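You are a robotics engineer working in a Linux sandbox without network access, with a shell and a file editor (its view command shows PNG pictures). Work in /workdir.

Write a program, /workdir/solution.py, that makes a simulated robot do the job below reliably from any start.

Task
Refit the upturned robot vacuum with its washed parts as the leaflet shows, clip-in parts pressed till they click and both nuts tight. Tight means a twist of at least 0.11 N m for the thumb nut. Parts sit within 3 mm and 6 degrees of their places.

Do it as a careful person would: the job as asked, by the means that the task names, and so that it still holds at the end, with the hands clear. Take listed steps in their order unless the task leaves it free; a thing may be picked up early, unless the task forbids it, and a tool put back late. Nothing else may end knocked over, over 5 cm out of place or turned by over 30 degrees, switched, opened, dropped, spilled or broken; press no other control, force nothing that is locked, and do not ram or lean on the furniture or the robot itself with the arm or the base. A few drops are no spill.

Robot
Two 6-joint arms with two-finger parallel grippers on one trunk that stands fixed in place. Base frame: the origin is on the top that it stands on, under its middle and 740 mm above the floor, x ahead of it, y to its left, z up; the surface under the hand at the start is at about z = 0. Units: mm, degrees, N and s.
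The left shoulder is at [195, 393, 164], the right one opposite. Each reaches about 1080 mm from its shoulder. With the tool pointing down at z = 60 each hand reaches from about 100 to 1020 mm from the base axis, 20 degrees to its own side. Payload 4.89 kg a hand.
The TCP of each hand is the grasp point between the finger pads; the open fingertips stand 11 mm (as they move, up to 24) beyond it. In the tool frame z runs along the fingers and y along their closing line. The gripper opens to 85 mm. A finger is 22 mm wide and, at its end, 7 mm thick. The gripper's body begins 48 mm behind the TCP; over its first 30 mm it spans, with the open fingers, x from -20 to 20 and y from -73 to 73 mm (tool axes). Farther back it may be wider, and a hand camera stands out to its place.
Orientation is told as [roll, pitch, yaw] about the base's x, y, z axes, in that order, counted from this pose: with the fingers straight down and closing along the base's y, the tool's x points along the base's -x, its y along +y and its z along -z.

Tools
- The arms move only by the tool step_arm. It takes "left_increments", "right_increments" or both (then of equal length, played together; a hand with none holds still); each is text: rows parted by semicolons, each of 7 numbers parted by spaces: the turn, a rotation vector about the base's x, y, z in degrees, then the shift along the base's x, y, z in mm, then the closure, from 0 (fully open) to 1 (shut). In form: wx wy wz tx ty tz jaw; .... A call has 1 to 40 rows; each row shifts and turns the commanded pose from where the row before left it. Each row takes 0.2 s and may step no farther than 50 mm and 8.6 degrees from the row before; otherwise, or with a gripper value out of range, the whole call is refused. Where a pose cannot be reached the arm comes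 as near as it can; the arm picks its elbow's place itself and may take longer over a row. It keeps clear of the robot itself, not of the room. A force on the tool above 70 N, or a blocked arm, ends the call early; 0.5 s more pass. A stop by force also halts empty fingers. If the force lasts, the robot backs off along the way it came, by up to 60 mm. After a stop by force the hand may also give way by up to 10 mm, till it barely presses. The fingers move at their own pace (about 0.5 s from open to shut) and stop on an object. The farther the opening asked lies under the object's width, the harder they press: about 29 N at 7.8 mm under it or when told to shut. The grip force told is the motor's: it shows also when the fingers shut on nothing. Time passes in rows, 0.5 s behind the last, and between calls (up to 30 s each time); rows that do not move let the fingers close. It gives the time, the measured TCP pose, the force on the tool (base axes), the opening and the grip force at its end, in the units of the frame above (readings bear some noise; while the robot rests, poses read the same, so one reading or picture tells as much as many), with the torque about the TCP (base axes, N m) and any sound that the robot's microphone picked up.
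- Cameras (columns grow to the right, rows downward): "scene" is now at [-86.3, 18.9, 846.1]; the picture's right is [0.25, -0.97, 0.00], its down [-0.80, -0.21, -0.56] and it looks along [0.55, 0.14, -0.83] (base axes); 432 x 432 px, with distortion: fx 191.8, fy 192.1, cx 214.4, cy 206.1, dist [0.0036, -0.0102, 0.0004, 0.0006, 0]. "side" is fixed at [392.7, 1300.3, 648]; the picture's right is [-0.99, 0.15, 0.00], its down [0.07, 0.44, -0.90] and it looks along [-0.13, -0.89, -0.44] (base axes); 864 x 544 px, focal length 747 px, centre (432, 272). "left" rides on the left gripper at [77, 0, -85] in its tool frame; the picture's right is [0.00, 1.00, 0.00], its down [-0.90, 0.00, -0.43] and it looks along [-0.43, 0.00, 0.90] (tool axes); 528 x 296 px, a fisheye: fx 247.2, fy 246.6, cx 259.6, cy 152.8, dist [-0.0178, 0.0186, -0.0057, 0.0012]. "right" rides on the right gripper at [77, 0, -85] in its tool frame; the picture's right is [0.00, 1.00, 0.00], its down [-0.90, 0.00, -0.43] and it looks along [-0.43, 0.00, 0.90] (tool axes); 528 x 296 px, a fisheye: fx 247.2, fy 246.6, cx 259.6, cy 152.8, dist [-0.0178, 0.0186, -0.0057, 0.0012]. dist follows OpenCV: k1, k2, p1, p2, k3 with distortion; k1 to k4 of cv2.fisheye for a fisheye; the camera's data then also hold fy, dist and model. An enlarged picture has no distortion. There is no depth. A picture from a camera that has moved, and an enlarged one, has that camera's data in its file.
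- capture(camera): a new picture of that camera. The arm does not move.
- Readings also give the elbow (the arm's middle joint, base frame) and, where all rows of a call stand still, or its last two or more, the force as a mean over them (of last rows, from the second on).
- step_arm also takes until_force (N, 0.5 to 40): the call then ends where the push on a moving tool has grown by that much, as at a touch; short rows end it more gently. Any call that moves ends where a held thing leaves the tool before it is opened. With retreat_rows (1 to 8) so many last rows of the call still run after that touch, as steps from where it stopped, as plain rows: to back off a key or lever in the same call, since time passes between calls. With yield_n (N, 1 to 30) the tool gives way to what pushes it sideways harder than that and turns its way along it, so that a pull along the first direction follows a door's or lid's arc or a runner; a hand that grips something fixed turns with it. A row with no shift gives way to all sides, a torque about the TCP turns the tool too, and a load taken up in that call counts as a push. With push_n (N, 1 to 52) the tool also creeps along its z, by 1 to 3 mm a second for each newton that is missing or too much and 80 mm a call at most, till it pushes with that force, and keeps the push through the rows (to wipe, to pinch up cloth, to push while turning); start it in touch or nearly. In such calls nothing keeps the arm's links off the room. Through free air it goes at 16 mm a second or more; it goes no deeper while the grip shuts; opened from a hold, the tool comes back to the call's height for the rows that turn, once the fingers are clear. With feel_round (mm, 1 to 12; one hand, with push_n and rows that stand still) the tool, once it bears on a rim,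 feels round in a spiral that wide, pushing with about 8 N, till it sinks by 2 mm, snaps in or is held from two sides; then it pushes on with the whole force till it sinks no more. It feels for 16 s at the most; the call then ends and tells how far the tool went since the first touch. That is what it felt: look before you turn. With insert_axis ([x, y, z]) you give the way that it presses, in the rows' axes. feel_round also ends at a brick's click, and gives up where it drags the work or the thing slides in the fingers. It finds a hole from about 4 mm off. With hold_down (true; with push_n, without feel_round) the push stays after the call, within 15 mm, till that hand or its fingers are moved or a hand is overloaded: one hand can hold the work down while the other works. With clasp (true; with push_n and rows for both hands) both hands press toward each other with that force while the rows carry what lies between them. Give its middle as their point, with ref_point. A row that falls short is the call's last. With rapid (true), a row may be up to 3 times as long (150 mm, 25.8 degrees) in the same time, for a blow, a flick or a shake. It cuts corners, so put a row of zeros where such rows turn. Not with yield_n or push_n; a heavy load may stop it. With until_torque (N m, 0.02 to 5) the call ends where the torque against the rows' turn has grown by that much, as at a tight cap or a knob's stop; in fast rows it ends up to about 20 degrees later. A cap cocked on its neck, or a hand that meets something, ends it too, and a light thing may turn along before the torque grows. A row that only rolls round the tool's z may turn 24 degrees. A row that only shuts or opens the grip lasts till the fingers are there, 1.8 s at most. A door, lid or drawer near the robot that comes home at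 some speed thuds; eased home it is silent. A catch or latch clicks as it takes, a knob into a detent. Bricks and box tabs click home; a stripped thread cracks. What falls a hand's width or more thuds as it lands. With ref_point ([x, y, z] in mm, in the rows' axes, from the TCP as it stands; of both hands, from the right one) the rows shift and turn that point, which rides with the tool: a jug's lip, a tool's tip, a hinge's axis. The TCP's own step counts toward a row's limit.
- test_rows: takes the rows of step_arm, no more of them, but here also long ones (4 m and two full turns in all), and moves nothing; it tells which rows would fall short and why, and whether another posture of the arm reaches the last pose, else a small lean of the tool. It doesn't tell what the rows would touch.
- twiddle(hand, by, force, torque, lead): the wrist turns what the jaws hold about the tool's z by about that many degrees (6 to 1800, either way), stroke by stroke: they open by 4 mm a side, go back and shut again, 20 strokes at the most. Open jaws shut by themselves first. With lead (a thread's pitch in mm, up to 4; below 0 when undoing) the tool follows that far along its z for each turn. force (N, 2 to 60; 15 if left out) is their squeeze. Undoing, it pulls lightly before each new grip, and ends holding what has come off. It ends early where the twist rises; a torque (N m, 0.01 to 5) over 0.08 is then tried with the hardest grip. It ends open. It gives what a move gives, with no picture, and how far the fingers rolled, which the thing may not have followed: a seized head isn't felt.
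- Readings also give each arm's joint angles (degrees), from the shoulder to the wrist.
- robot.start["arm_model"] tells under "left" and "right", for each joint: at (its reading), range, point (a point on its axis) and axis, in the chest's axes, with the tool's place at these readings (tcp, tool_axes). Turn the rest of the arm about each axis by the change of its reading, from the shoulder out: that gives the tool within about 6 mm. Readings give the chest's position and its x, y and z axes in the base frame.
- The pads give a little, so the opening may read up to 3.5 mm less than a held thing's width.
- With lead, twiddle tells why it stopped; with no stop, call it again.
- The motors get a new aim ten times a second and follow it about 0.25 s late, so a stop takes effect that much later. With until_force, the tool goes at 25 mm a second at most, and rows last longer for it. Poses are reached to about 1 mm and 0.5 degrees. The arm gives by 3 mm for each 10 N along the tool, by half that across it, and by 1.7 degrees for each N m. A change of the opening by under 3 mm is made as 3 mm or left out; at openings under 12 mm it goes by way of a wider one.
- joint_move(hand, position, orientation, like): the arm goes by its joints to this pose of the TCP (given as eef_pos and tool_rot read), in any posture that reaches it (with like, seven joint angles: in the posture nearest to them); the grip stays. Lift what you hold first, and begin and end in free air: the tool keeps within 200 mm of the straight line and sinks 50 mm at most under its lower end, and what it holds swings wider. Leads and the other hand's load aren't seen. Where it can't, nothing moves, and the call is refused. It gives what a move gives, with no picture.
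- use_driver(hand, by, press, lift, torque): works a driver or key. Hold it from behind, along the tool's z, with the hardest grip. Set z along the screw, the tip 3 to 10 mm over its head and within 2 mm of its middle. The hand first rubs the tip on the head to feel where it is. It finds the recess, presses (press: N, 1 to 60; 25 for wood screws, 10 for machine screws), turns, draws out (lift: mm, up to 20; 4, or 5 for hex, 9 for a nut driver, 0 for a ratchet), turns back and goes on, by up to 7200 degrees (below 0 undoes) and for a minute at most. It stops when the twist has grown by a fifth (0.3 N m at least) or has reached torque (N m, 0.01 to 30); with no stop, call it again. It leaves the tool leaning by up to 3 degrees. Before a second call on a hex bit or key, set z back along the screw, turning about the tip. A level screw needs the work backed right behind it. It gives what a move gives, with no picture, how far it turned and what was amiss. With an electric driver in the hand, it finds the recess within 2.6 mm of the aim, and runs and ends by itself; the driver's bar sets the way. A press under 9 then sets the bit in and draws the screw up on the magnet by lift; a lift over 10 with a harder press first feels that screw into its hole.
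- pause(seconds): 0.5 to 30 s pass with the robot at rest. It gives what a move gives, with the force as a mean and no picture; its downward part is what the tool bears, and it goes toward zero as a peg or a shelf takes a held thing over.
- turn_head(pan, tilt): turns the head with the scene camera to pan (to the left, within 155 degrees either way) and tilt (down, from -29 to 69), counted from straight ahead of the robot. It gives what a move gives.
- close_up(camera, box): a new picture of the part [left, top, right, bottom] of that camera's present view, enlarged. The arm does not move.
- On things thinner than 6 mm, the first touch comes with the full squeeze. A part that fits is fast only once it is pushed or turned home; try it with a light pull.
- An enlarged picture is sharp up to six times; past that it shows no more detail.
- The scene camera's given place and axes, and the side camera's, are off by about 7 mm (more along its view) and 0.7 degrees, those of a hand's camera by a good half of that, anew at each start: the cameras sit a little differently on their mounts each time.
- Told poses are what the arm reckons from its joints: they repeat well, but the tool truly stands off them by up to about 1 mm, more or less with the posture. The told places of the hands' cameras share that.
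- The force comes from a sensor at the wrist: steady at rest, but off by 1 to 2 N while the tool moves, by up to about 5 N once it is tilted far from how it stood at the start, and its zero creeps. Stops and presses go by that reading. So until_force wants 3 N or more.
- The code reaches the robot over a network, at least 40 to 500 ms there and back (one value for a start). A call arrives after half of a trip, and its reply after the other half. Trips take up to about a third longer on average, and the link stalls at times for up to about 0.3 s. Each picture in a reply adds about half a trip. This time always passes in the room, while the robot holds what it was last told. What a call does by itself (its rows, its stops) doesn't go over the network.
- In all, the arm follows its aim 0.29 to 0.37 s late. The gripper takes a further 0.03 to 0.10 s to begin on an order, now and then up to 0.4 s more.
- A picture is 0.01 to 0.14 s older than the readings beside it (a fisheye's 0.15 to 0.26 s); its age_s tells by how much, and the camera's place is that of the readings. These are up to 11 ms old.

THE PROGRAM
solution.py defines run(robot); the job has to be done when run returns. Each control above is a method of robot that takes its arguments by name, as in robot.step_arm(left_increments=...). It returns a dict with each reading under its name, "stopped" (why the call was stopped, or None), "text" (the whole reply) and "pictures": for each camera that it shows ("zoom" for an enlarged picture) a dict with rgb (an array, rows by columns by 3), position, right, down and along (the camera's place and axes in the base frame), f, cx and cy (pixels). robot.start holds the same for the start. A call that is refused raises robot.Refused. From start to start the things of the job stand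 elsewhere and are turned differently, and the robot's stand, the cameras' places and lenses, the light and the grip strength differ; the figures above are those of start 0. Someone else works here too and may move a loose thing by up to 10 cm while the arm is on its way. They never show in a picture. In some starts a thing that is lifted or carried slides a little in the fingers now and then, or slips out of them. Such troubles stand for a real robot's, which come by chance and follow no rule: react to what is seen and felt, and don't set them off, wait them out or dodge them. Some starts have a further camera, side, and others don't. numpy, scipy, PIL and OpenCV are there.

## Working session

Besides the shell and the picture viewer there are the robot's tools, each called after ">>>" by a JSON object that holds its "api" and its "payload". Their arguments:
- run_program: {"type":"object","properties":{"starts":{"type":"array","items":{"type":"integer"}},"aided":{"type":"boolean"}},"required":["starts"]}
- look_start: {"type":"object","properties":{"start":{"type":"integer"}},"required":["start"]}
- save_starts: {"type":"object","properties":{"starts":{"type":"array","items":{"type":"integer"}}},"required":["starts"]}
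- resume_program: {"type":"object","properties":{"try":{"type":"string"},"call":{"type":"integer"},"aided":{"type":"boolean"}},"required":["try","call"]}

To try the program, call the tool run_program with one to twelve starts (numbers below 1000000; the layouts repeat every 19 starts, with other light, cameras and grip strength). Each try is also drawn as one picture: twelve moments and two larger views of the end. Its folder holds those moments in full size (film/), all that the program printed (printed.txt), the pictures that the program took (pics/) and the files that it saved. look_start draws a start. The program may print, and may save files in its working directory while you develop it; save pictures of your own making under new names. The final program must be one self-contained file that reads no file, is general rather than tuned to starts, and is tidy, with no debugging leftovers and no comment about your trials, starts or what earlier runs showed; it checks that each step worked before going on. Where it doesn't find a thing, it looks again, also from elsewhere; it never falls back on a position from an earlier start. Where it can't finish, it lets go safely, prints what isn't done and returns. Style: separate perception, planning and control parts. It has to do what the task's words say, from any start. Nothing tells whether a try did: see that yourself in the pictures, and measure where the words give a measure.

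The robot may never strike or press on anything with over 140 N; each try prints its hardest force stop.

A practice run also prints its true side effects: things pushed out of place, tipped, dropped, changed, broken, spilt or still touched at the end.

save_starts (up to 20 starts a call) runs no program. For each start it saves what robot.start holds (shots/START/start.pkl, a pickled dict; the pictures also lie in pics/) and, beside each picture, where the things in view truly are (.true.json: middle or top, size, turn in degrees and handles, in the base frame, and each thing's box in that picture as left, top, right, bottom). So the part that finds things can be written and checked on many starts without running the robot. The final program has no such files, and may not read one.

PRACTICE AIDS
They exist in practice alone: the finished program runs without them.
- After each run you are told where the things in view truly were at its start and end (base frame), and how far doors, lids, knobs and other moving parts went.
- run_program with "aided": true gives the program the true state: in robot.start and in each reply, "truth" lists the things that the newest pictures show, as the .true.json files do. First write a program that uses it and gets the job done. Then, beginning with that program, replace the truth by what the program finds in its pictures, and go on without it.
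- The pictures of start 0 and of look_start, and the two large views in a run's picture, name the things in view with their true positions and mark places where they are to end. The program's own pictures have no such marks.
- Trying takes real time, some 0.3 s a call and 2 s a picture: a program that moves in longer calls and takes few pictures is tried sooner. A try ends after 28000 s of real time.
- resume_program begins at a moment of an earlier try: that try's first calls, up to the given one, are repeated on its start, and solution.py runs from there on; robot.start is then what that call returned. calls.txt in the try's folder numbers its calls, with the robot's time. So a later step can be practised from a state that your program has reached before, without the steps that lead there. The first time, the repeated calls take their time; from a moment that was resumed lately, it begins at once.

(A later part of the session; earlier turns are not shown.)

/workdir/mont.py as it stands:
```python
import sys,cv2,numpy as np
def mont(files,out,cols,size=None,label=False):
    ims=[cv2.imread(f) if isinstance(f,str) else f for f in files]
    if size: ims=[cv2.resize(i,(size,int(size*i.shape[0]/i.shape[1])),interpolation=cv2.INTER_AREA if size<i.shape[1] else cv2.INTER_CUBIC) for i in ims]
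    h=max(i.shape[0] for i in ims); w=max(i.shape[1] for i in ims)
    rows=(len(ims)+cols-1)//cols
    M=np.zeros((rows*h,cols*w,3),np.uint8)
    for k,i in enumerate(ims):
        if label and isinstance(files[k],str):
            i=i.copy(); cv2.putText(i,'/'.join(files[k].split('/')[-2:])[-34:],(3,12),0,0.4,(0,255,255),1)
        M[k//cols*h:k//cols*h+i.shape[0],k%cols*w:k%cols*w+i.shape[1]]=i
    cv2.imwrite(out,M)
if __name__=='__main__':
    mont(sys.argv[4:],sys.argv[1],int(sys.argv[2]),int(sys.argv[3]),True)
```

>>> {"api": "run_program", "payload": {"starts": [90,91,92,93,94,95,96,97,98,99,100,101]}}

```text
start 90: the program ran to its end; ended at 1262 s after 517 calls; force stops 0; side effects: none; picture: runs/039_start90/film.png
truly, at the start (base frame, mm): robot vacuum middle [360.0, 0.0, 46.0], turned -90.0 degrees; battery pack middle [271.0, 396.0, 28.0], turned -89.0 degrees; orange roller middle [389.0, 364.0, 18.0], turned -89.0 degrees; green roller middle [334.0, 363.0, 18.0], turned -89.0 degrees; side brush middle [489.0, 241.0, 11.0], turned -89.0 degrees; side brush middle [404.0, 239.0, 11.0], turned -89.0 degrees; dust cup middle [488.0, -258.0, 31.0], turned -89.0 degrees; foam filter middle [408.0, -234.0, 29.0], turned -89.0 degrees; pleated filter middle [409.0, -319.0, 29.0], turned -89.0 degrees; mop pad middle [232.0, -276.0, 10.0], turned -89.0 degrees; mop pad middle [233.0, -366.0, 10.0], turned -89.0 degrees; battery cover middle [213.0, 390.0, 12.0], turned -89.0 degrees; drive module middle [240.0, 301.0, 30.0], turned -89.0 degrees; drive module middle [241.0, 235.0, 30.0], turned -89.0 degrees; castor middle [319.0, -320.0, 24.0], turned -89.0 degrees; roller guard middle [472.0, 365.0, 11.0], turned -89.0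 degrees
truly, at the end (base frame, mm): robot vacuum middle [359.0, 0.0, 46.0], turned -90.0 degrees; battery pack middle [437.0, -1.0, 48.0], turned -90.0 degrees; orange roller middle [382.0, 0.0, 63.0], turned 90.0 degrees; green roller middle [338.0, 1.0, 63.0], turned 90.0 degrees; side brush middle [455.0, -90.0, 73.0], turned -90.0 degrees; side brush middle [456.0, 88.0, 73.0], turned -90.0 degrees; dust cup middle [266.0, 0.0, 51.0], turned -90.0 degrees; foam filter middle [265.0, 27.0, 53.0], turned -90.0 degrees; pleated filter middle [266.0, -26.0, 53.0], turned -90.0 degrees; mop pad middle [281.0, 97.0, 81.0], turned 0.0 degrees; mop pad middle [280.0, -98.0, 81.0], turned 0.0 degrees; battery cover middle [437.0, -1.0, 70.0], turned 90.0 degrees; drive module middle [359.0, -112.0, 66.0], turned -90.0 degrees; drive module middle [360.0, 112.0, 66.0], turned -90.0 degrees; castor middle [486.0, -1.0, 70.0], turned -90.0 degrees; roller guard middle [359.0, 0.0, 69.0], turned -90.0 degrees
END fitted 20 t=1258

start 91: the program ran to its end; ended at 1446 s after 553 calls; force stops 0; side effects: none; picture: runs/039_start91/film.png
truly, at the start (base frame, mm): robot vacuum middle [360.0, 50.0, 46.0], turned -90.0 degrees; battery pack middle [256.0, 446.0, 28.0], turned -84.0 degrees; orange roller middle [376.0, 422.0, 18.0], turned -84.0 degrees; green roller middle [321.0, 417.0, 18.0], turned -84.0 degrees; side brush middle [485.0, 308.0, 11.0], turned -84.0 degrees; side brush middle [401.0, 299.0, 11.0], turned -84.0 degrees; dust cup middle [485.0, -222.0, 31.0], turned -88.0 degrees; foam filter middle [404.0, -200.0, 29.0], turned -88.0 degrees; pleated filter middle [407.0, -285.0, 29.0], turned -88.0 degrees; mop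 pad middle [229.0, -245.0, 10.0], turned -88.0 degrees; mop pad middle [231.0, -335.0, 10.0], turned -88.0 degrees; battery cover middle [199.0, 435.0, 12.0], turned -84.0 degrees; drive module middle [233.0, 348.0, 30.0], turned -84.0 degrees; drive module middle [239.0, 282.0, 30.0], turned -84.0 degrees; castor middle [317.0, -287.0, 24.0], turned -88.0 degrees; roller guard middle [458.0, 431.0, 11.0], turned -84.0 degrees
truly, at the end (base frame, mm): robot vacuum middle [359.0, 50.0, 46.0], turned -90.0 degrees; battery pack middle [438.0, 49.0, 48.0], turned 89.0 degrees; orange roller middle [382.0, 50.0, 63.0], turned 90.0 degrees; green roller middle [339.0, 50.0, 63.0], turned 90.0 degrees; side brush middle [456.0, -39.0, 73.0], turned -90.0 degrees; side brush middle [456.0, 139.0, 73.0], turned -90.0 degrees; dust cup middle [266.0, 51.0, 51.0], turned -90.0 degrees; foam filter middle [266.0, 77.0, 53.0], turned -90.0 degrees; pleated filter middle [266.0, 24.0, 53.0], turned 89.0 degrees; mop pad middle [281.0, 147.0, 81.0], turned 2.0 degrees; mop pad middle [280.0, -47.0, 81.0], turned 1.0 degrees; battery cover middle [437.0, 50.0, 70.0], turned 90.0 degrees; drive module middle [359.0, -62.0, 66.0], turned -90.0 degrees; drive module middle [360.0, 162.0, 66.0], turned -90.0 degrees; castor middle [486.0, 49.0, 70.0], turned -88.0 degrees; roller guard middle [359.0, 50.0, 69.0], turned -90.0 degrees
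END fitted 20 t=1442

start 92: the program ran to its end; ended at 1219 s after 492 calls; force stops 0; side effects: none; picture: runs/039_start92/film.png
truly, at the start (base frame, mm): robot vacuum middle [360.0, 0.0, 46.0], turned -90.0 degrees; battery pack middle [265.0, 399.0, 28.0], turned -86.0 degrees; orange roller middle [385.0, 373.0, 18.0], turned -86.0 degrees; green roller middle [330.0, 369.0, 18.0], turned -86.0 degrees; side brush middle [492.0, 256.0, 11.0], turned -86.0 degrees; side brush middle [407.0, 249.0, 11.0], turned -86.0 degrees; dust cup middle [492.0, -268.0, 31.0], turned -91.0 degrees; foam filter middle [413.0, -242.0, 29.0], turned -91.0 degrees; pleated filter middle [411.0, -327.0, 29.0], turned -91.0 degrees; mop pad middle [235.0, -278.0, 10.0], turned -91.0 degrees; mop pad middle [234.0, -368.0, 10.0], turned -91.0 degrees; battery cover middle [208.0, 389.0, 12.0], turned -86.0 degrees; drive module middle [240.0, 301.0, 30.0], turned -86.0 degrees; drive module middle [245.0, 236.0, 30.0], turned -86.0 degrees; castor middle [321.0, -325.0, 24.0], turned -91.0 degrees; roller guard middle [467.0, 379.0, 11.0], turned -86.0 degrees
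truly, at the end (base frame, mm): robot vacuum middle [360.0, 0.0, 46.0], turned -90.0 degrees; battery pack middle [438.0, 0.0, 48.0], turned -90.0 degrees; orange roller middle [381.0, 0.0, 63.0], turned -90.0 degrees; green roller middle [339.0, 1.0, 63.0], turned 90.0 degrees; side brush middle [455.0, -90.0, 73.0], turned -91.0 degrees; side brush middle [457.0, 88.0, 73.0], turned -90.0 degrees; dust cup middle [266.0, 1.0, 51.0], turned -90.0 degrees; foam filter middle [266.0, 26.0, 53.0], turned -91.0 degrees; pleated filter middle [266.0, -26.0, 53.0], turned -91.0 degrees; mop pad middle [282.0, 97.0, 81.0], turned -2.0 degrees; mop pad middle [279.0, -97.0, 81.0], turned -2.0 degrees; battery cover middle [438.0, -1.0, 70.0], turned -90.0 degrees; drive module middle [360.0, 112.0, 66.0], turned -89.0 degrees; drive module middle [359.0, -112.0, 66.0], turned -90.0 degrees; castor middle [487.0, -1.0, 70.0], turned -91.0 degrees; roller guard middle [360.0, 0.0, 69.0], turned -90.0 degrees
END fitted 20 t=1215

start 93: the program ran to its end; ended at 1275 s after 519 calls; force stops 0; side effects: none; picture: runs/039_start93/film.png
truly, at the start (base frame, mm): robot vacuum middle [355.0, -3.0, 46.0], turned -90.0 degrees; battery pack middle [273.0, 399.0, 28.0], turned -93.0 degrees; orange roller middle [388.0, 358.0, 18.0], turned -93.0 degrees; green roller middle [333.0, 361.0, 18.0], turned -93.0 degrees; side brush middle [479.0, 228.0, 11.0], turned -93.0 degrees; side brush middle [394.0, 232.0, 11.0], turned -93.0 degrees; dust cup middle [482.0, -255.0, 31.0], turned -90.0 degrees; foam filter middle [402.0, -229.0, 29.0], turned -90.0 degrees; pleated filter middle [402.0, -314.0, 29.0], turned -90.0 degrees; mop pad middle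 [225.0, -268.0, 10.0], turned -90.0 degrees; mop pad middle [224.0, -358.0, 10.0], turned -90.0 degrees; battery cover middle [215.0, 397.0, 12.0], turned -93.0 degrees; drive module middle [235.0, 305.0, 30.0], turned -93.0 degrees; drive module middle [232.0, 240.0, 30.0], turned -93.0 degrees; castor middle [312.0, -314.0, 24.0], turned -90.0 degrees; roller guard middle [471.0, 354.0, 11.0], turned -93.0 degrees
truly, at the end (base frame, mm): robot vacuum middle [354.0, -4.0, 46.0], turned -90.0 degrees; battery pack middle [432.0, -4.0, 48.0], turned 90.0 degrees; orange roller middle [376.0, -3.0, 63.0], turned -90.0 degrees; green roller middle [333.0, -3.0, 63.0], turned 90.0 degrees; side brush middle [451.0, -93.0, 73.0], turned -90.0 degrees; side brush middle [452.0, 85.0, 73.0], turned -90.0 degrees; dust cup middle [261.0, -3.0, 51.0], turned -90.0 degrees; foam filter middle [261.0, 22.0, 53.0], turned 89.0 degrees; pleated filter middle [261.0, -30.0, 53.0], turned 90.0 degrees; mop pad middle [276.0, 93.0, 81.0], turned -1.0 degrees; mop pad middle [275.0, -101.0, 81.0], turned -1.0 degrees; battery cover middle [432.0, -4.0, 70.0], turned -90.0 degrees; drive module middle [354.0, -116.0, 66.0], turned -90.0 degrees; drive module middle [355.0, 108.0, 66.0], turned -90.0 degrees; castor middle [481.0, -4.0, 70.0], turned -91.0 degrees; roller guard middle [354.0, -4.0, 69.0], turned -90.0 degrees
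END fitted 20 t=1271

start 94: the program ran to its end; ended at 1455 s after 614 calls; force stops 0; side effects: none; picture: runs/039_start94/film.png
truly, at the start (base frame, mm): robot vacuum middle [306.0, 150.0, 46.0], turned -90.0 degrees; battery pack middle [238.0, 535.0, 28.0], turned -90.0 degrees; orange roller middle [355.0, 500.0, 18.0], turned -90.0 degrees; green roller middle [300.0, 500.0, 18.0], turned -90.0 degrees; side brush middle [453.0, 375.0, 11.0], turned -90.0 degrees; side brush middle [368.0, 375.0, 11.0], turned -90.0 degrees; dust cup middle [446.0, -129.0, 31.0], turned -92.0 degrees; foam filter middle [367.0, -102.0, 29.0], turned -92.0 degrees; pleated filter middle [365.0, -187.0, 29.0], turned -92.0 degrees; mop pad middle [189.0, -137.0, 10.0], turned -92.0 degrees; mop pad middle [186.0, -227.0, 10.0], turned -92.0 degrees; battery cover middle [180.0, 530.0, 12.0], turned -90.0 degrees; drive module middle [205.0, 440.0, 30.0], turned -90.0 degrees; drive module middle [205.0, 374.0, 30.0], turned -90.0 degrees; castor middle [275.0, -184.0, 24.0], turned -92.0 degrees; roller guard middle [438.0, 500.0, 11.0], turned -90.0 degrees
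truly, at the end (base frame, mm): robot vacuum middle [305.0, 150.0, 46.0], turned -91.0 degrees; battery pack middle [384.0, 149.0, 48.0], turned 90.0 degrees; orange roller middle [327.0, 149.0, 63.0], turned -91.0 degrees; green roller middle [284.0, 149.0, 63.0], turned 89.0 degrees; side brush middle [401.0, 60.0, 73.0], turned -90.0 degrees; side brush middle [402.0, 238.0, 73.0], turned -91.0 degrees; dust cup middle [211.0, 151.0, 51.0], turned -91.0 degrees; foam filter middle [211.0, 176.0, 53.0], turned -91.0 degrees; pleated filter middle [211.0, 124.0, 53.0], turned -92.0 degrees; mop pad middle [225.0, 53.0, 81.0], turned -2.0 degrees; mop pad middle [227.0, 247.0, 81.0], turned -2.0 degrees; battery cover middle [383.0, 149.0, 70.0], turned 90.0 degrees; drive module middle [306.0, 262.0, 66.0], turned -90.0 degrees; drive module middle [304.0, 38.0, 66.0], turned -90.0 degrees; castor middle [432.0, 148.0, 70.0], turned -92.0 degrees; roller guard middle [305.0, 150.0, 69.0], turned -90.0 degrees
  SETBACK in take #416: no hand reaches the thumb nut
  SETBACK in take #475: no hand reaches the thumb nut
END fitted 20 t=1452

start 95: the program ran to its end; ended at 1285 s after 527 calls; force stops 0; side effects: none; picture: runs/039_start95/film.png
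truly, at the start (base frame, mm): robot vacuum middle [360.0, 100.0, 46.0], turned -90.0 degrees; battery pack middle [282.0, 527.0, 28.0], turned -99.0 degrees; orange roller middle [392.0, 474.0, 18.0], turned -99.0 degrees; green roller middle [337.0, 483.0, 18.0], turned -99.0 degrees; side brush middle [468.0, 335.0, 11.0], turned -99.0 degrees; side brush middle [384.0, 348.0, 11.0], turned -99.0 degrees; dust cup middle [485.0, -176.0, 31.0], turned -94.0 degrees; foam filter middle [407.0, -146.0, 29.0], turned -94.0 degrees; pleated filter middle [401.0, -231.0, 29.0], turned -94.0 degrees; mop pad middle [227.0, -175.0, 10.0], turned -94.0 degrees; mop pad middle [222.0, -265.0, 10.0], turned -94.0 degrees; battery cover middle [224.0, 531.0, 12.0], turned -99.0 degrees; drive module middle [234.0, 438.0, 30.0], turned -99.0 degrees; drive module middle [224.0, 373.0, 30.0], turned -99.0 degrees; castor middle [311.0, -226.0, 24.0], turned -94.0 degrees; roller guard middle [474.0, 461.0, 11.0], turned -99.0 degrees
truly, at the end (base frame, mm): robot vacuum middle [359.0, 100.0, 46.0], turned -90.0 degrees; battery pack middle [437.0, 99.0, 48.0], turned 89.0 degrees; orange roller middle [380.0, 99.0, 63.0], turned 90.0 degrees; green roller middle [339.0, 99.0, 63.0], turned 90.0 degrees; side brush middle [457.0, 188.0, 73.0], turned -90.0 degrees; side brush middle [455.0, 10.0, 73.0], turned -91.0 degrees; dust cup middle [265.0, 100.0, 51.0], turned -90.0 degrees; foam filter middle [265.0, 126.0, 53.0], turned -91.0 degrees; pleated filter middle [265.0, 75.0, 53.0], turned 90.0 degrees; mop pad middle [280.0, 3.0, 81.0], turned -4.0 degrees; mop pad middle [281.0, 197.0, 81.0], turned -4.0 degrees; battery cover middle [437.0, 99.0, 70.0], turned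 -90.0 degrees; drive module middle [358.0, -12.0, 66.0], turned -90.0 degrees; drive module middle [360.0, 212.0, 66.0], turned -90.0 degrees; castor middle [486.0, 99.0, 70.0], turned -94.0 degrees; roller guard middle [359.0, 100.0, 69.0], turned -91.0 degrees
END fitted 20 t=1281

start 96: the program ran to its end; ended at 1587 s after 619 calls; force stops 0; side effects: none; picture: runs/039_start96/film.png
truly, at the start (base frame, mm): robot vacuum middle [360.0, 100.0, 46.0], turned -90.0 degrees; battery pack middle [262.0, 489.0, 28.0], turned -87.0 degrees; orange roller middle [381.0, 460.0, 18.0], turned -87.0 degrees; green roller middle [326.0, 457.0, 18.0], turned -87.0 degrees; side brush middle [484.0, 339.0, 11.0], turned -87.0 degrees; side brush middle [399.0, 335.0, 11.0], turned -87.0 degrees; dust cup middle [503.0, -156.0, 31.0], turned -90.0 degrees; foam filter middle [423.0, -132.0, 29.0], turned -90.0 degrees; pleated filter middle [424.0, -217.0, 29.0], turned -90.0 degrees; mop pad middle [246.0, -173.0, 10.0], turned -90.0 degrees; mop pad middle [247.0, -263.0, 10.0], turned -90.0 degrees; battery cover middle [205.0, 482.0, 12.0], turned -87.0 degrees; drive module middle [234.0, 393.0, 30.0], turned -87.0 degrees; drive module middle [237.0, 327.0, 30.0], turned -87.0 degrees; castor middle [334.0, -217.0, 24.0], turned -90.0 degrees; roller guard middle [464.0, 463.0, 11.0], turned -87.0 degrees
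truly, at the end (base frame, mm): robot vacuum middle [360.0, 100.0, 46.0], turned -90.0 degrees; battery pack middle [437.0, 100.0, 48.0], turned 89.0 degrees; orange roller middle [381.0, 101.0, 63.0], turned 89.0 degrees; green roller middle [339.0, 101.0, 63.0], turned -90.0 degrees; side brush middle [456.0, 10.0, 73.0], turned -90.0 degrees; side brush middle [457.0, 189.0, 73.0], turned -90.0 degrees; dust cup middle [266.0, 101.0, 51.0], turned -90.0 degrees; foam filter middle [266.0, 127.0, 53.0], turned -90.0 degrees; pleated filter middle [265.0, 75.0, 53.0], turned 90.0 degrees; mop pad middle [280.0, 3.0, 81.0], turned 10.0 degrees; mop pad middle [281.0, 197.0, 81.0], turned 10.0 degrees; battery cover middle [438.0, 99.0, 70.0], turned 90.0 degrees; drive module middle [359.0, -12.0, 66.0], turned -90.0 degrees; drive module middle [360.0, 212.0, 66.0], turned -90.0 degrees; castor middle [487.0, 99.0, 70.0], turned -90.0 degrees; roller guard middle [360.0, 100.0, 69.0], turned -90.0 degrees
  SETBACK in secure #103: the battery cover does not click
  SETBACK in line_up #254: the drive module slipped out of the fingers
  SETBACK in secure #428: the side brush is not in its seat
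END fitted 20 t=1582

start 97: the program ran to its end; ended at 1231 s after 502 calls; force stops 0; side effects: none; picture: runs/039_start97/film.png
truly, at the start (base frame, mm): robot vacuum middle [360.0, 150.0, 46.0], turned -90.0 degrees; battery pack middle [273.0, 540.0, 28.0], turned -87.0 degrees; orange roller middle [391.0, 510.0, 18.0], turned -87.0 degrees; green roller middle [336.0, 508.0, 18.0], turned -87.0 degrees; side brush middle [494.0, 390.0, 11.0], turned -87.0 degrees; side brush middle [409.0, 386.0, 11.0], turned -87.0 degrees; dust cup middle [500.0, -130.0, 31.0], turned -93.0 degrees; foam filter middle [421.0, -102.0, 29.0], turned -93.0 degrees; pleated filter middle [418.0, -187.0, 29.0], turned -93.0 degrees; mop pad middle [243.0, -134.0, 10.0], turned -93.0 degrees; mop pad middle [239.0, -224.0, 10.0], turned -93.0 degrees; battery cover middle [215.0, 533.0, 12.0], turned -87.0 degrees; drive module middle [244.0, 444.0, 30.0], turned -87.0 degrees; drive module middle [247.0, 378.0, 30.0], turned -87.0 degrees; castor middle [328.0, -183.0, 24.0], turned -93.0 degrees; roller guard middle [474.0, 514.0, 11.0], turned -87.0 degrees
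truly, at the end (base frame, mm): robot vacuum middle [360.0, 149.0, 46.0], turned -90.0 degrees; battery pack middle [438.0, 149.0, 48.0], turned -90.0 degrees; orange roller middle [382.0, 150.0, 63.0], turned 89.0 degrees; green roller middle [338.0, 150.0, 63.0], turned -90.0 degrees; side brush middle [456.0, 60.0, 73.0], turned -91.0 degrees; side brush middle [457.0, 238.0, 73.0], turned -91.0 degrees; dust cup middle [266.0, 150.0, 51.0], turned -91.0 degrees; foam filter middle [266.0, 176.0, 53.0], turned -91.0 degrees; pleated filter middle [266.0, 124.0, 53.0], turned -92.0 degrees; mop pad middle [280.0, 52.0, 81.0], turned -3.0 degrees; mop pad middle [281.0, 247.0, 81.0], turned -4.0 degrees; battery cover middle [438.0, 149.0, 70.0], turned 89.0 degrees; drive module middle [360.0, 261.0, 66.0], turned -90.0 degrees; drive module middle [359.0, 37.0, 66.0], turned -91.0 degrees; castor middle [487.0, 148.0, 70.0], turned -93.0 degrees; roller guard middle [360.0, 149.0, 69.0], turned -90.0 degrees
END fitted 20 t=1226

start 98: the program ran to its end; ended at 1396 s after 535 calls; force stops 0; side effects: none; picture: runs/039_start98/film.png
truly, at the start (base frame, mm): robot vacuum middle [360.0, 0.0, 46.0], turned -90.0 degrees; battery pack middle [269.0, 398.0, 28.0], turned -89.0 degrees; orange roller middle [387.0, 365.0, 18.0], turned -89.0 degrees; green roller middle [332.0, 364.0, 18.0], turned -89.0 degrees; side brush middle [487.0, 243.0, 11.0], turned -89.0 degrees; side brush middle [402.0, 241.0, 11.0], turned -89.0 degrees; dust cup middle [487.0, -263.0, 31.0], turned -87.0 degrees; foam filter middle [406.0, -243.0, 29.0], turned -87.0 degrees; pleated filter middle [410.0, -328.0, 29.0], turned -87.0 degrees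; mop pad middle [231.0, -292.0, 10.0], turned -87.0 degrees; mop pad middle [236.0, -382.0, 10.0], turned -87.0 degrees; battery cover middle [211.0, 391.0, 12.0], turned -89.0 degrees; drive module middle [238.0, 302.0, 30.0], turned -89.0 degrees; drive module middle [240.0, 236.0, 30.0], turned -89.0 degrees; castor middle [321.0, -333.0, 24.0], turned -87.0 degrees; roller guard middle [470.0, 367.0, 11.0], turned -89.0 degrees
truly, at the end (base frame, mm): robot vacuum middle [359.0, 0.0, 46.0], turned -90.0 degrees; battery pack middle [437.0, 0.0, 48.0], turned 89.0 degrees; orange roller middle [380.0, 0.0, 63.0], turned 89.0 degrees; green roller middle [338.0, 0.0, 63.0], turned 90.0 degrees; side brush middle [455.0, -90.0, 73.0], turned -91.0 degrees; side brush middle [457.0, 87.0, 73.0], turned -90.0 degrees; dust cup middle [265.0, 1.0, 51.0], turned -90.0 degrees; foam filter middle [265.0, 26.0, 53.0], turned 89.0 degrees; pleated filter middle [265.0, -25.0, 53.0], turned 89.0 degrees; mop pad middle [279.0, -97.0, 81.0], turned 12.0 degrees; mop pad middle [281.0, 96.0, 81.0], turned 3.0 degrees; battery cover middle [437.0, -1.0, 70.0], turned 89.0 degrees; drive module middle [360.0, 112.0, 66.0], turned -91.0 degrees; drive module middle [358.0, -112.0, 66.0], turned -91.0 degrees; castor middle [486.0, -1.0, 70.0], turned -87.0 degrees; roller guard middle [359.0, 0.0, 69.0], turned -90.0 degrees
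END fitted 20 t=1391

start 99: the program ran to its end; ended at 1363 s after 565 calls; force stops 0; side effects: none; picture: runs/039_start99/film.png
truly, at the start (base frame, mm): robot vacuum middle [310.0, 50.0, 46.0], turned -90.0 degrees; battery pack middle [238.0, 435.0, 28.0], turned -90.0 degrees; orange roller middle [355.0, 400.0, 18.0], turned -90.0 degrees; green roller middle [300.0, 400.0, 18.0], turned -90.0 degrees; side brush middle [453.0, 275.0, 11.0], turned -90.0 degrees; side brush middle [368.0, 275.0, 11.0], turned -90.0 degrees; dust cup middle [441.0, -213.0, 31.0], turned -87.0 degrees; foam filter middle [359.0, -192.0, 29.0], turned -87.0 degrees; pleated filter middle [364.0, -277.0, 29.0], turned -87.0 degrees; mop pad middle [185.0, -243.0, 10.0], turned -87.0 degrees; mop pad middle [190.0, -333.0, 10.0], turned -87.0 degrees; battery cover middle [180.0, 430.0, 12.0], turned -90.0 degrees; drive module middle [205.0, 340.0, 30.0], turned -90.0 degrees; drive module middle [205.0, 274.0, 30.0], turned -90.0 degrees; castor middle [275.0, -283.0, 24.0], turned -87.0 degrees; roller guard middle [438.0, 400.0, 11.0], turned -90.0 degrees
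truly, at the end (base frame, mm): robot vacuum middle [310.0, 50.0, 46.0], turned -90.0 degrees; battery pack middle [388.0, 50.0, 48.0], turned 90.0 degrees; orange roller middle [331.0, 50.0, 63.0], turned -90.0 degrees; green roller middle [289.0, 51.0, 63.0], turned -90.0 degrees; side brush middle [406.0, -40.0, 73.0], turned -90.0 degrees; side brush middle [407.0, 139.0, 73.0], turned -90.0 degrees; dust cup middle [217.0, 50.0, 51.0], turned -90.0 degrees; foam filter middle [217.0, 76.0, 53.0], turned -90.0 degrees; pleated filter middle [217.0, 25.0, 53.0], turned -90.0 degrees; mop pad middle [232.0, 146.0, 81.0], turned 3.0 degrees; mop pad middle [231.0, -47.0, 81.0], turned 33.0 degrees; battery cover middle [388.0, 49.0, 70.0], turned 90.0 degrees; drive module middle [310.0, 162.0, 66.0], turned -90.0 degrees; drive module middle [309.0, -62.0, 66.0], turned -90.0 degrees; castor middle [437.0, 49.0, 70.0], turned -87.0 degrees; roller guard middle [310.0, 50.0, 69.0], turned -90.0 degrees
END fitted 20 t=1359

start 100: the program ran to its end; ended at 1309 s after 527 calls; force stops 0; side effects: none; picture: runs/039_start100/film.png
truly, at the start (base frame, mm): robot vacuum middle [360.0, 100.0, 46.0], turned -90.0 degrees; battery pack middle [263.0, 495.0, 28.0], turned -91.0 degrees; orange roller middle [379.0, 457.0, 18.0], turned -91.0 degrees; green roller middle [324.0, 458.0, 18.0], turned -91.0 degrees; side brush middle [474.0, 329.0, 11.0], turned -91.0 degrees; side brush middle [389.0, 332.0, 11.0], turned -91.0 degrees; dust cup middle [494.0, -153.0, 31.0], turned -88.0 degrees; foam filter middle [413.0, -131.0, 29.0], turned -88.0 degrees; pleated filter middle [416.0, -216.0, 29.0], turned -88.0 degrees; mop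 pad middle [237.0, -177.0, 10.0], turned -88.0 degrees; mop pad middle [241.0, -267.0, 10.0], turned -88.0 degrees; battery cover middle [205.0, 491.0, 12.0], turned -91.0 degrees; drive module middle [228.0, 401.0, 30.0], turned -91.0 degrees; drive module middle [226.0, 335.0, 30.0], turned -91.0 degrees; castor middle [326.0, -219.0, 24.0], turned -88.0 degrees; roller guard middle [462.0, 455.0, 11.0], turned -91.0 degrees
truly, at the end (base frame, mm): robot vacuum middle [360.0, 100.0, 46.0], turned -90.0 degrees; battery pack middle [438.0, 101.0, 48.0], turned 90.0 degrees; orange roller middle [381.0, 101.0, 63.0], turned -90.0 degrees; green roller middle [339.0, 101.0, 63.0], turned 90.0 degrees; side brush middle [456.0, 12.0, 73.0], turned -90.0 degrees; side brush middle [456.0, 189.0, 73.0], turned -90.0 degrees; dust cup middle [266.0, 101.0, 51.0], turned -90.0 degrees; foam filter middle [266.0, 127.0, 53.0], turned -91.0 degrees; pleated filter middle [266.0, 74.0, 53.0], turned 89.0 degrees; mop pad middle [281.0, 3.0, 81.0], turned 2.0 degrees; mop pad middle [281.0, 197.0, 81.0], turned 2.0 degrees; battery cover middle [438.0, 100.0, 70.0], turned 90.0 degrees; drive module middle [360.0, -12.0, 66.0], turned -90.0 degrees; drive module middle [360.0, 212.0, 66.0], turned -90.0 degrees; castor middle [487.0, 100.0, 70.0], turned -88.0 degrees; roller guard middle [360.0, 100.0, 69.0], turned -90.0 degrees
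END fitted 20 t=1305

start 101: the program ran to its end; ended at 1497 s after 508 calls; force stops 0; side effects: none; picture: runs/039_start101/film.png
truly, at the start (base frame, mm): robot vacuum middle [360.0, 0.0, 46.0], turned -90.0 degrees; battery pack middle [276.0, 403.0, 28.0], turned -94.0 degrees; orange roller middle [391.0, 360.0, 18.0], turned -94.0 degrees; green roller middle [336.0, 364.0, 18.0], turned -94.0 degrees; side brush middle [480.0, 229.0, 11.0], turned -94.0 degrees; side brush middle [395.0, 235.0, 11.0], turned -94.0 degrees; dust cup middle [483.0, -260.0, 31.0], turned -91.0 degrees; foam filter middle [403.0, -234.0, 29.0], turned -91.0 degrees; pleated filter middle [402.0, -319.0, 29.0], turned -91.0 degrees; mop pad middle [225.0, -271.0, 10.0], turned -91.0 degrees; mop pad middle [224.0, -361.0, 10.0], turned -91.0 degrees; battery cover middle [218.0, 402.0, 12.0], turned -94.0 degrees; drive module middle [237.0, 311.0, 30.0], turned -94.0 degrees; drive module middle [233.0, 245.0, 30.0], turned -94.0 degrees; castor middle [312.0, -317.0, 24.0], turned -91.0 degrees; roller guard middle [474.0, 355.0, 11.0], turned -94.0 degrees
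truly, at the end (base frame, mm): robot vacuum middle [360.0, 0.0, 46.0], turned -90.0 degrees; battery pack middle [438.0, 0.0, 48.0], turned -90.0 degrees; orange roller middle [381.0, 1.0, 63.0], turned -90.0 degrees; green roller middle [337.0, 1.0, 63.0], turned -90.0 degrees; side brush middle [457.0, -89.0, 73.0], turned -90.0 degrees; side brush middle [457.0, 89.0, 73.0], turned -90.0 degrees; dust cup middle [265.0, 1.0, 51.0], turned -90.0 degrees; foam filter middle [266.0, 26.0, 53.0], turned -91.0 degrees; pleated filter middle [266.0, -26.0, 53.0], turned -91.0 degrees; mop pad middle [281.0, -97.0, 81.0], turned -1.0 degrees; mop pad middle [281.0, 97.0, 81.0], turned -1.0 degrees; battery cover middle [438.0, 0.0, 70.0], turned 90.0 degrees; drive module middle [360.0, 112.0, 66.0], turned -90.0 degrees; drive module middle [360.0, -112.0, 66.0], turned -90.0 degrees; castor middle [487.0, 0.0, 70.0], turned -92.0 degrees; roller guard middle [360.0, 0.0, 69.0], turned -90.0 degrees
END fitted 20 t=1492
```

```bash
cd /workdir && awk '/== thumb nut/{p=1} /== mop disc/{p=0} p' runs/039_start94/dev.txt | cut -c1-130; echo; awk '/== battery cover/{p=1} /== green/{p=0} p' runs/039_start96/dev.txt | cut -c1-150; awk '/== side brush/{p=1} /== thumb/{p=0} p' runs/039_start96/dev.txt | cut -c1-150; python3 mont.py m.png 4 420 runs/039_start*/final.jpg
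```

```text
== thumb nut (89, -89, 80.5) #388 t=778
  [80] rough thumb nut [184.2 451.3   4.3  -0. ] tilt 0.0 s0.59 n33 c0.90
  SETBACK in take #416: no hand reaches the thumb nut
  RECOVER [398.3 447.9 328.3 180. ] t=799.8
  [81] trouble [0. 0. 0. 0.] tilt 0.0 s0.00 n0 c1.00
== thumb nut (89, -89, 80.5) #418 t=803
  [82] rough thumb nut [284.3 358.2   4.2   0. ] tilt 0.0 s0.74 n40 c0.58
  [83] spot thumb nut [285.7 397.2   4.1   0. ] tilt 0.0 s0.98 n54 c0.43
  [84] spot thumb nut [285.8 397.1   4.1   0. ] tilt 0.0 s1.00 n54 c0.50
  grip by right yaw 0 lean 0 #429
  [85] gripped thumb nut [285.7 396.7   4.1   0.1] tilt 0.2 s0.96 n33 c0.15
   width 24.8 grip 31.1 vs expected [ 0.05 -0.46  0.05  0.    0.    0.  ]
  [86] held thumb nut [414.   60.  131.6  -0.4] tilt 0.3 s0.96 n34 c0.33
   slide [ 0.28  0.17  0.19 -0.02  0.01  0.01] width 24.8 
  [87] anchor [305.9 150.4   0.3  -0.4] tilt 0.0 s0.85 n273 c0.80
    feel 6 True #439 [ 0.2 -0.2  7.1 -0.3 -0.1 -0.1] [-0.2, 0.7, 1.4] 24.8
  lower -> True
    twiddle None #440 [  -1.2   -0.6    3.4   -0.1    0.5 -109.6] [-0.2, -0.3, 0.3] 38.1
    twiddle None #441 [  -1.9   -0.8    0.2    0.8    0.4 -109.7] [0.0, -0.3, 0.3] 38.1
  STOPPED #442 the twist at the wrist rose to the torque asked for
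    twiddle the twist at the wrist rose to the torque asked for #442 [-1.9 -1.3 -0.6  0.5 -0.2 47.7] [-0.3, 0.5, 0.3] 37.7
    feel 6 True #447 [-0.6 -0.7  7.6 -0.1 -0.1 -0.3] [-0.3, 0.0, 0.8] 9.2
  pushed to 0.0
== thumb nut (89, 89, 80.5) #448 t=1018
  [88] rough thumb nut [169.4 382.7   4.3   0. ] tilt 0.0 s0.63 n35 c0.78
  SETBACK in take #475: no hand reaches the thumb nut
  RECOVER [ 398.3  447.6  327.8 -180. ] t=1037.8
  [89] trouble [0. 0. 0. 0.] tilt 0.0 s0.00 n0 c1.00
== thumb nut (89, 89, 80.5) #477 t=1041
  [90] rough thumb nut [184.2 451.3   4.3  -0. ] tilt 0.0 s0.59 n33 c0.90
  survey left ((array([55.,  0.,  0.]), 370),) #477
  [91] rough thumb nut [285.8 359.6   4.2   0. ] tilt 0.0 s0.75 n40 c0.63
  survey right ((array([55.,  0.,  0.]), 370),) #480
  [92] rough thumb nut [285.8 359.6   4.2   0. ] tilt 0.0 s0.75 n40 c0.63
  survey left ((array([-60.,  -0.,  -0.]), 270),) #483
  [93] rough thumb nut [285.4 359.6   4.1   0. ] tilt 0.0 s0.93 n34 c0.83
  [94] spot thumb nut [285.1 359.4   4.    0. ] tilt 0.0 s0.97 n53 c0.46
  grip by right yaw 0 lean 0 #493
  [95] gripped thumb nut [ 285.1  359.3    4.1 -179.9] tilt 0.2 s0.99 n34 c0.13
   width 24.8 grip 26.0 vs expected [-0.11 -0.44 -0.05  0.   -0.   -0.  ]
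  [96] held thumb nut [415.3 238.5 132.3 179.2] tilt 0.1 s0.97 n33 c0.40
   slide [ 0.19 -0.16  0.19 -0.01  0.01  0.  ] width 24.8 
  [97] anchor [305.  149.8   0.1  -0.6] tilt 0.0 s0.86 n280 c0.80
    feel 6 True #504 [-0.1 -0.2  7.6 -0.1  0.  -0.2] [-0.2, 0.2, 1.2] 24.8
  lower -> True
    twiddle None #505 [  -0.9   -0.1    3.6    0.     0.2 -100.5] [-0.4, 0.8, 0.0] 38.1
    twiddle None #506 [  -0.9   -0.2    0.4    0.     0.  -100.5] [-0.4, 0.6, 0.5] 38.1
  STOPPED #507 the twist at the wrist rose to the torque asked for
    twiddle the twist at the wrist rose to the torque asked for #507 [-1.2 -0.2 -0.6 -0.4 -0.1 44.6] [-0.3, 0.4, 0.2] 37.7
    feel 6 True #512 [-0.6 -0.1 10.2  0.1  0.  -0.2] [0.0, 0.3, 0.8] 9.5
  pushed to 0.4

== battery cover (78, 0, 62.0) #50 t=114
  [8] rough battery cover [205.4 482.9   4.    2.9] tilt 0.1 s0.66 n53 c0.77
    feel 3 True #62 [-220.1  372.2  -40.5   -0.2   -0.2 -134.9] [0.4, 1.2, 1.5] 14.1
  DRAG [205.4 482.9   4.    2.9] [230.4 484.2   4.    2.9]
  [9] spot battery cover [224.9 476.4   3.7   3.8] tilt 0.0 s0.79 n50 c0.87
  grip by right yaw -86 lean 15 #71
  [10] gripped battery cover [ 225.   475.6    3.9 -176.1] tilt 0.2 s0.69 n16 c0.91
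   width 48.0 grip 29.9 vs expected [-0.7   0.28 -0.45 -0.01  0.01  0.06]
  [11] held battery cover [ 437.8   81.2  112.4 -179.7] tilt 0.2 s0.72 n17 c0.91
   slide [ 0.06 -0.44 -0.06  0.02  0.03 -0.12] width 48.0 
  [12] anchor [360.1 100.8   0.2   0.1] tilt 0.0 s0.96 n291 c0.80
    feel 6 True #81 [0.1 0.4 3.4 0.3 0.1 0.3] [0.4, 0.7, 1.7] 48.0
  STOPPED #82 stopped in row 2 (right hand): it sank and bears again, or is held from two sides; the commanded pose is now the measured one
    FEEL_ROUND #82 [ 0.2 -4.1  0.2  0.1 -0.2 -1.5] [0.5, 0.3, 1.2] 48.0 ['head pan, tilt: [10.1, 65.1]', 'stopped in row 2 (right hand): it sank and b
    feel 38 True #83 [ 0.3 -3.5 -0.8  0.5 -0.1 -1.2] [0.7, 0.3, 2.0] 48.0
  lower -> True
    feel 6 True #88 [  0.    5.1  14.9 -11.7 -11.9  89.5] [1.2, -0.3, 1.6] 20.1
    feel 38 True #89 [  0.3   6.2  14.6 -11.3 -12.2  89.6] [0.6, 1.8, 4.5] 16.5
  pushed to 3.2
    feel 6 True #94 [  0.2   5.2  14.7 -11.7 -12.   89.7] [0.9, 0.1, 1.9] 19.5
    feel 40 True #95 [  0.1   6.7  14.6 -11.6 -12.4  89.4] [0.3, -0.3, 4.6] 15.9
  pushed to 3.2
    feel 6 True #100 [  0.    5.3  14.7 -11.6 -11.8  89.6] [0.7, 0.3, 1.7] 20.1
    feel 40 True #101 [  0.2   6.4  14.7 -11.2 -12.3  89.6] [0.3, 0.7, 4.4] 15.9
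  pushed to 3.3
  SETBACK in secure #103: the battery cover does not click
  RECOVER [ 438.2  101.   135.4 -179.7] t=229.4
  [13] trouble [0. 0. 0. 0.] tilt 0.0 s0.00 n0 c1.00
== battery cover (78, 0, 62.0) #106 t=233
  [14] spot battery cover [437.9 104.1  62.5  -0.7] tilt 0.1 s0.86 n67 c0.85
  grip by right yaw -91 lean 0 #110
  [15] gripped battery cover [438.5 103.9  62.7  -0.8] tilt 0.2 s0.79 n29 c0.79
   width 48.0 grip 29.3 vs expected [-0.31  0.12 -0.17  0.    0.   -0.08]
  [16] held battery cover [ 437.9  120.2  113.3 -179.9] tilt 3.6 s1.00 n37 c0.81
   slide [ 1.03  0.05 -1.1   0.02  3.66 -0.01] width 48.0 SLID
  [17] anchor [360.2 100.8   0.4   0.1] tilt 0.0 s0.86 n281 c0.80
  lower -> True
    feel 6 True #128 [ -0.2   1.3  16.4  -2.8   2.9 -89.9] [0.9, 0.7, 1.6] 20.1
  HEARD #129 snap
    feel 38 True #129 [  0.2   2.3  15.4  -2.8   2.9 -89.9] [0.5, -0.3, 3.9] 15.9
  pushed to 0.8
== side brush (89, -89, 66.0) #404 t=875
  [80] rough side brush [475.8 339.9   4.1   2.7] tilt 0.0 s0.85 n61 c0.58
  [81] spot side brush [476.8 339.6   3.8   2.6] tilt 0.0 s0.99 n72 c0.54
  grip by right yaw 3 lean 0 #409
  [82] gripped side brush [477.  339.7   3.9   2.2] tilt 0.2 s0.96 n45 c0.38
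   width 26.1 grip 29.9 vs expected [-0.22  0.28 -0.07 -0.   -0.    0.42]
  [83] held side brush [469.3  11.9 132.3   0.3] tilt 0.3 s0.78 n35 c0.39
   slide [-0.11 -0.03 -0.16  0.02 -0.05 -0.08] width 25.2 
  [84] anchor [360.7 100.9   0.4   0. ] tilt 0.0 s0.84 n283 c0.80
    feel 6 True #420 [ 0.7 -0.3 -1.1 -0.2 -0.1  0.2] [0.5, 0.0, 1.2] 25.2
  lower -> True
    feel 6 True #425 [ 0.7 -0.   8.8 -0.2 -0.1 -0.3] [0.6, 0.3, 1.2] 12.3
  pushed to 0.1
  [85] seated side brush [450.   11.8  66.5 -12.5] tilt 0.0 s0.95 n64 c0.76
   off [  0.22  -0.12   0.07  -0.01  -0.05 -12.55]
  SETBACK in secure #428: the side brush is not in its seat
  RECOVER [ 449.8   11.3  164.9 -179.8] t=918.7
  [86] trouble [0. 0. 0. 0.] tilt 0.0 s0.00 n0 c1.00
== side brush (89, -89, 66.0) #431 t=923
  [87] spot side brush [450.   11.8  66.7 107.5] tilt 0.1 s0.95 n67 c0.79
  grip by right yaw -13 lean 0 #435
  [88] gripped side brush [450.   12.6  66.7 -13.1] tilt 0.1 s0.87 n41 c0.65
   width 26.1 grip 29.0 vs expected [ 0.29  0.04  0.02 -0.   -0.    0.62]
  [89] held side brush [469.5  12.7 132.1  -0.3] tilt 0.2 s0.86 n40 c0.65
   slide [-0.12  0.14 -0.06 -0.02  0.05 -0.04] width 26.1 
  [90] anchor [360.8 100.7   0.7   0. ] tilt 0.0 s0.82 n278 c0.80
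    feel 6 True #447 [ 0.5 -0.   0.   0.1  0.  -0.3] [1.0, -0.3, 1.1] 26.1
  lower -> True
    feel 6 True #452 [ 0.8  0.2  8.   0.1  0.1 -0.8] [0.5, 0.2, 1.6] 12.0
  pushed to -0.0
  [91] seated side brush [450.5  11.4  66.7   0.2] tilt 0.0 s0.97 n70 c0.73
   off [ 0.72 -0.34  0.04 -0.   -0.05  0.19]
== side brush (89, 89, 66.0) #455 t=960
  [92] rough side brush [391.4 335.6   4.1   2.8] tilt 0.0 s0.83 n59 c0.41
  [93] spot side brush [391.9 335.9   4.    2.6] tilt 0.0 s0.99 n71 c0.57
  grip by right yaw 3 lean 0 #459
  [94] gripped side brush [392.  335.6   4.    2.3] tilt 0.2 s0.95 n45 c0.34
   width 26.1 grip 35.1 vs expected [-0.1   0.01 -0.04 -0.   -0.    0.18]
  [95] held side brush [470.  189.6 131.5  -0.1] tilt 0.2 s0.96 n45 c0.66
   slide [ 0.31  0.16  0.18 -0.01 -0.   -0.01] width 26.1 
  [96] anchor [360.7 101.    0.4   0. ] tilt 0.0 s0.86 n291 c0.80
    feel 6 True #469 [ 0.4  0.2 -0.4  0.1 -0.1 -0.1] [0.6, -0.1, 1.3] 26.1
  lower -> True
    feel 6 True #474 [ 0.3  0.3  8.6  0.1 -0.1 -0.1] [0.9, 0.0, 1.5] 12.0
  pushed to 0.1
  [97] seated side brush [450.2 190.4  66.4   0.2] tilt 0.0 s0.91 n61 c0.80
   off [ 0.54  0.4   0.09  0.02 -0.04  0.17]
```

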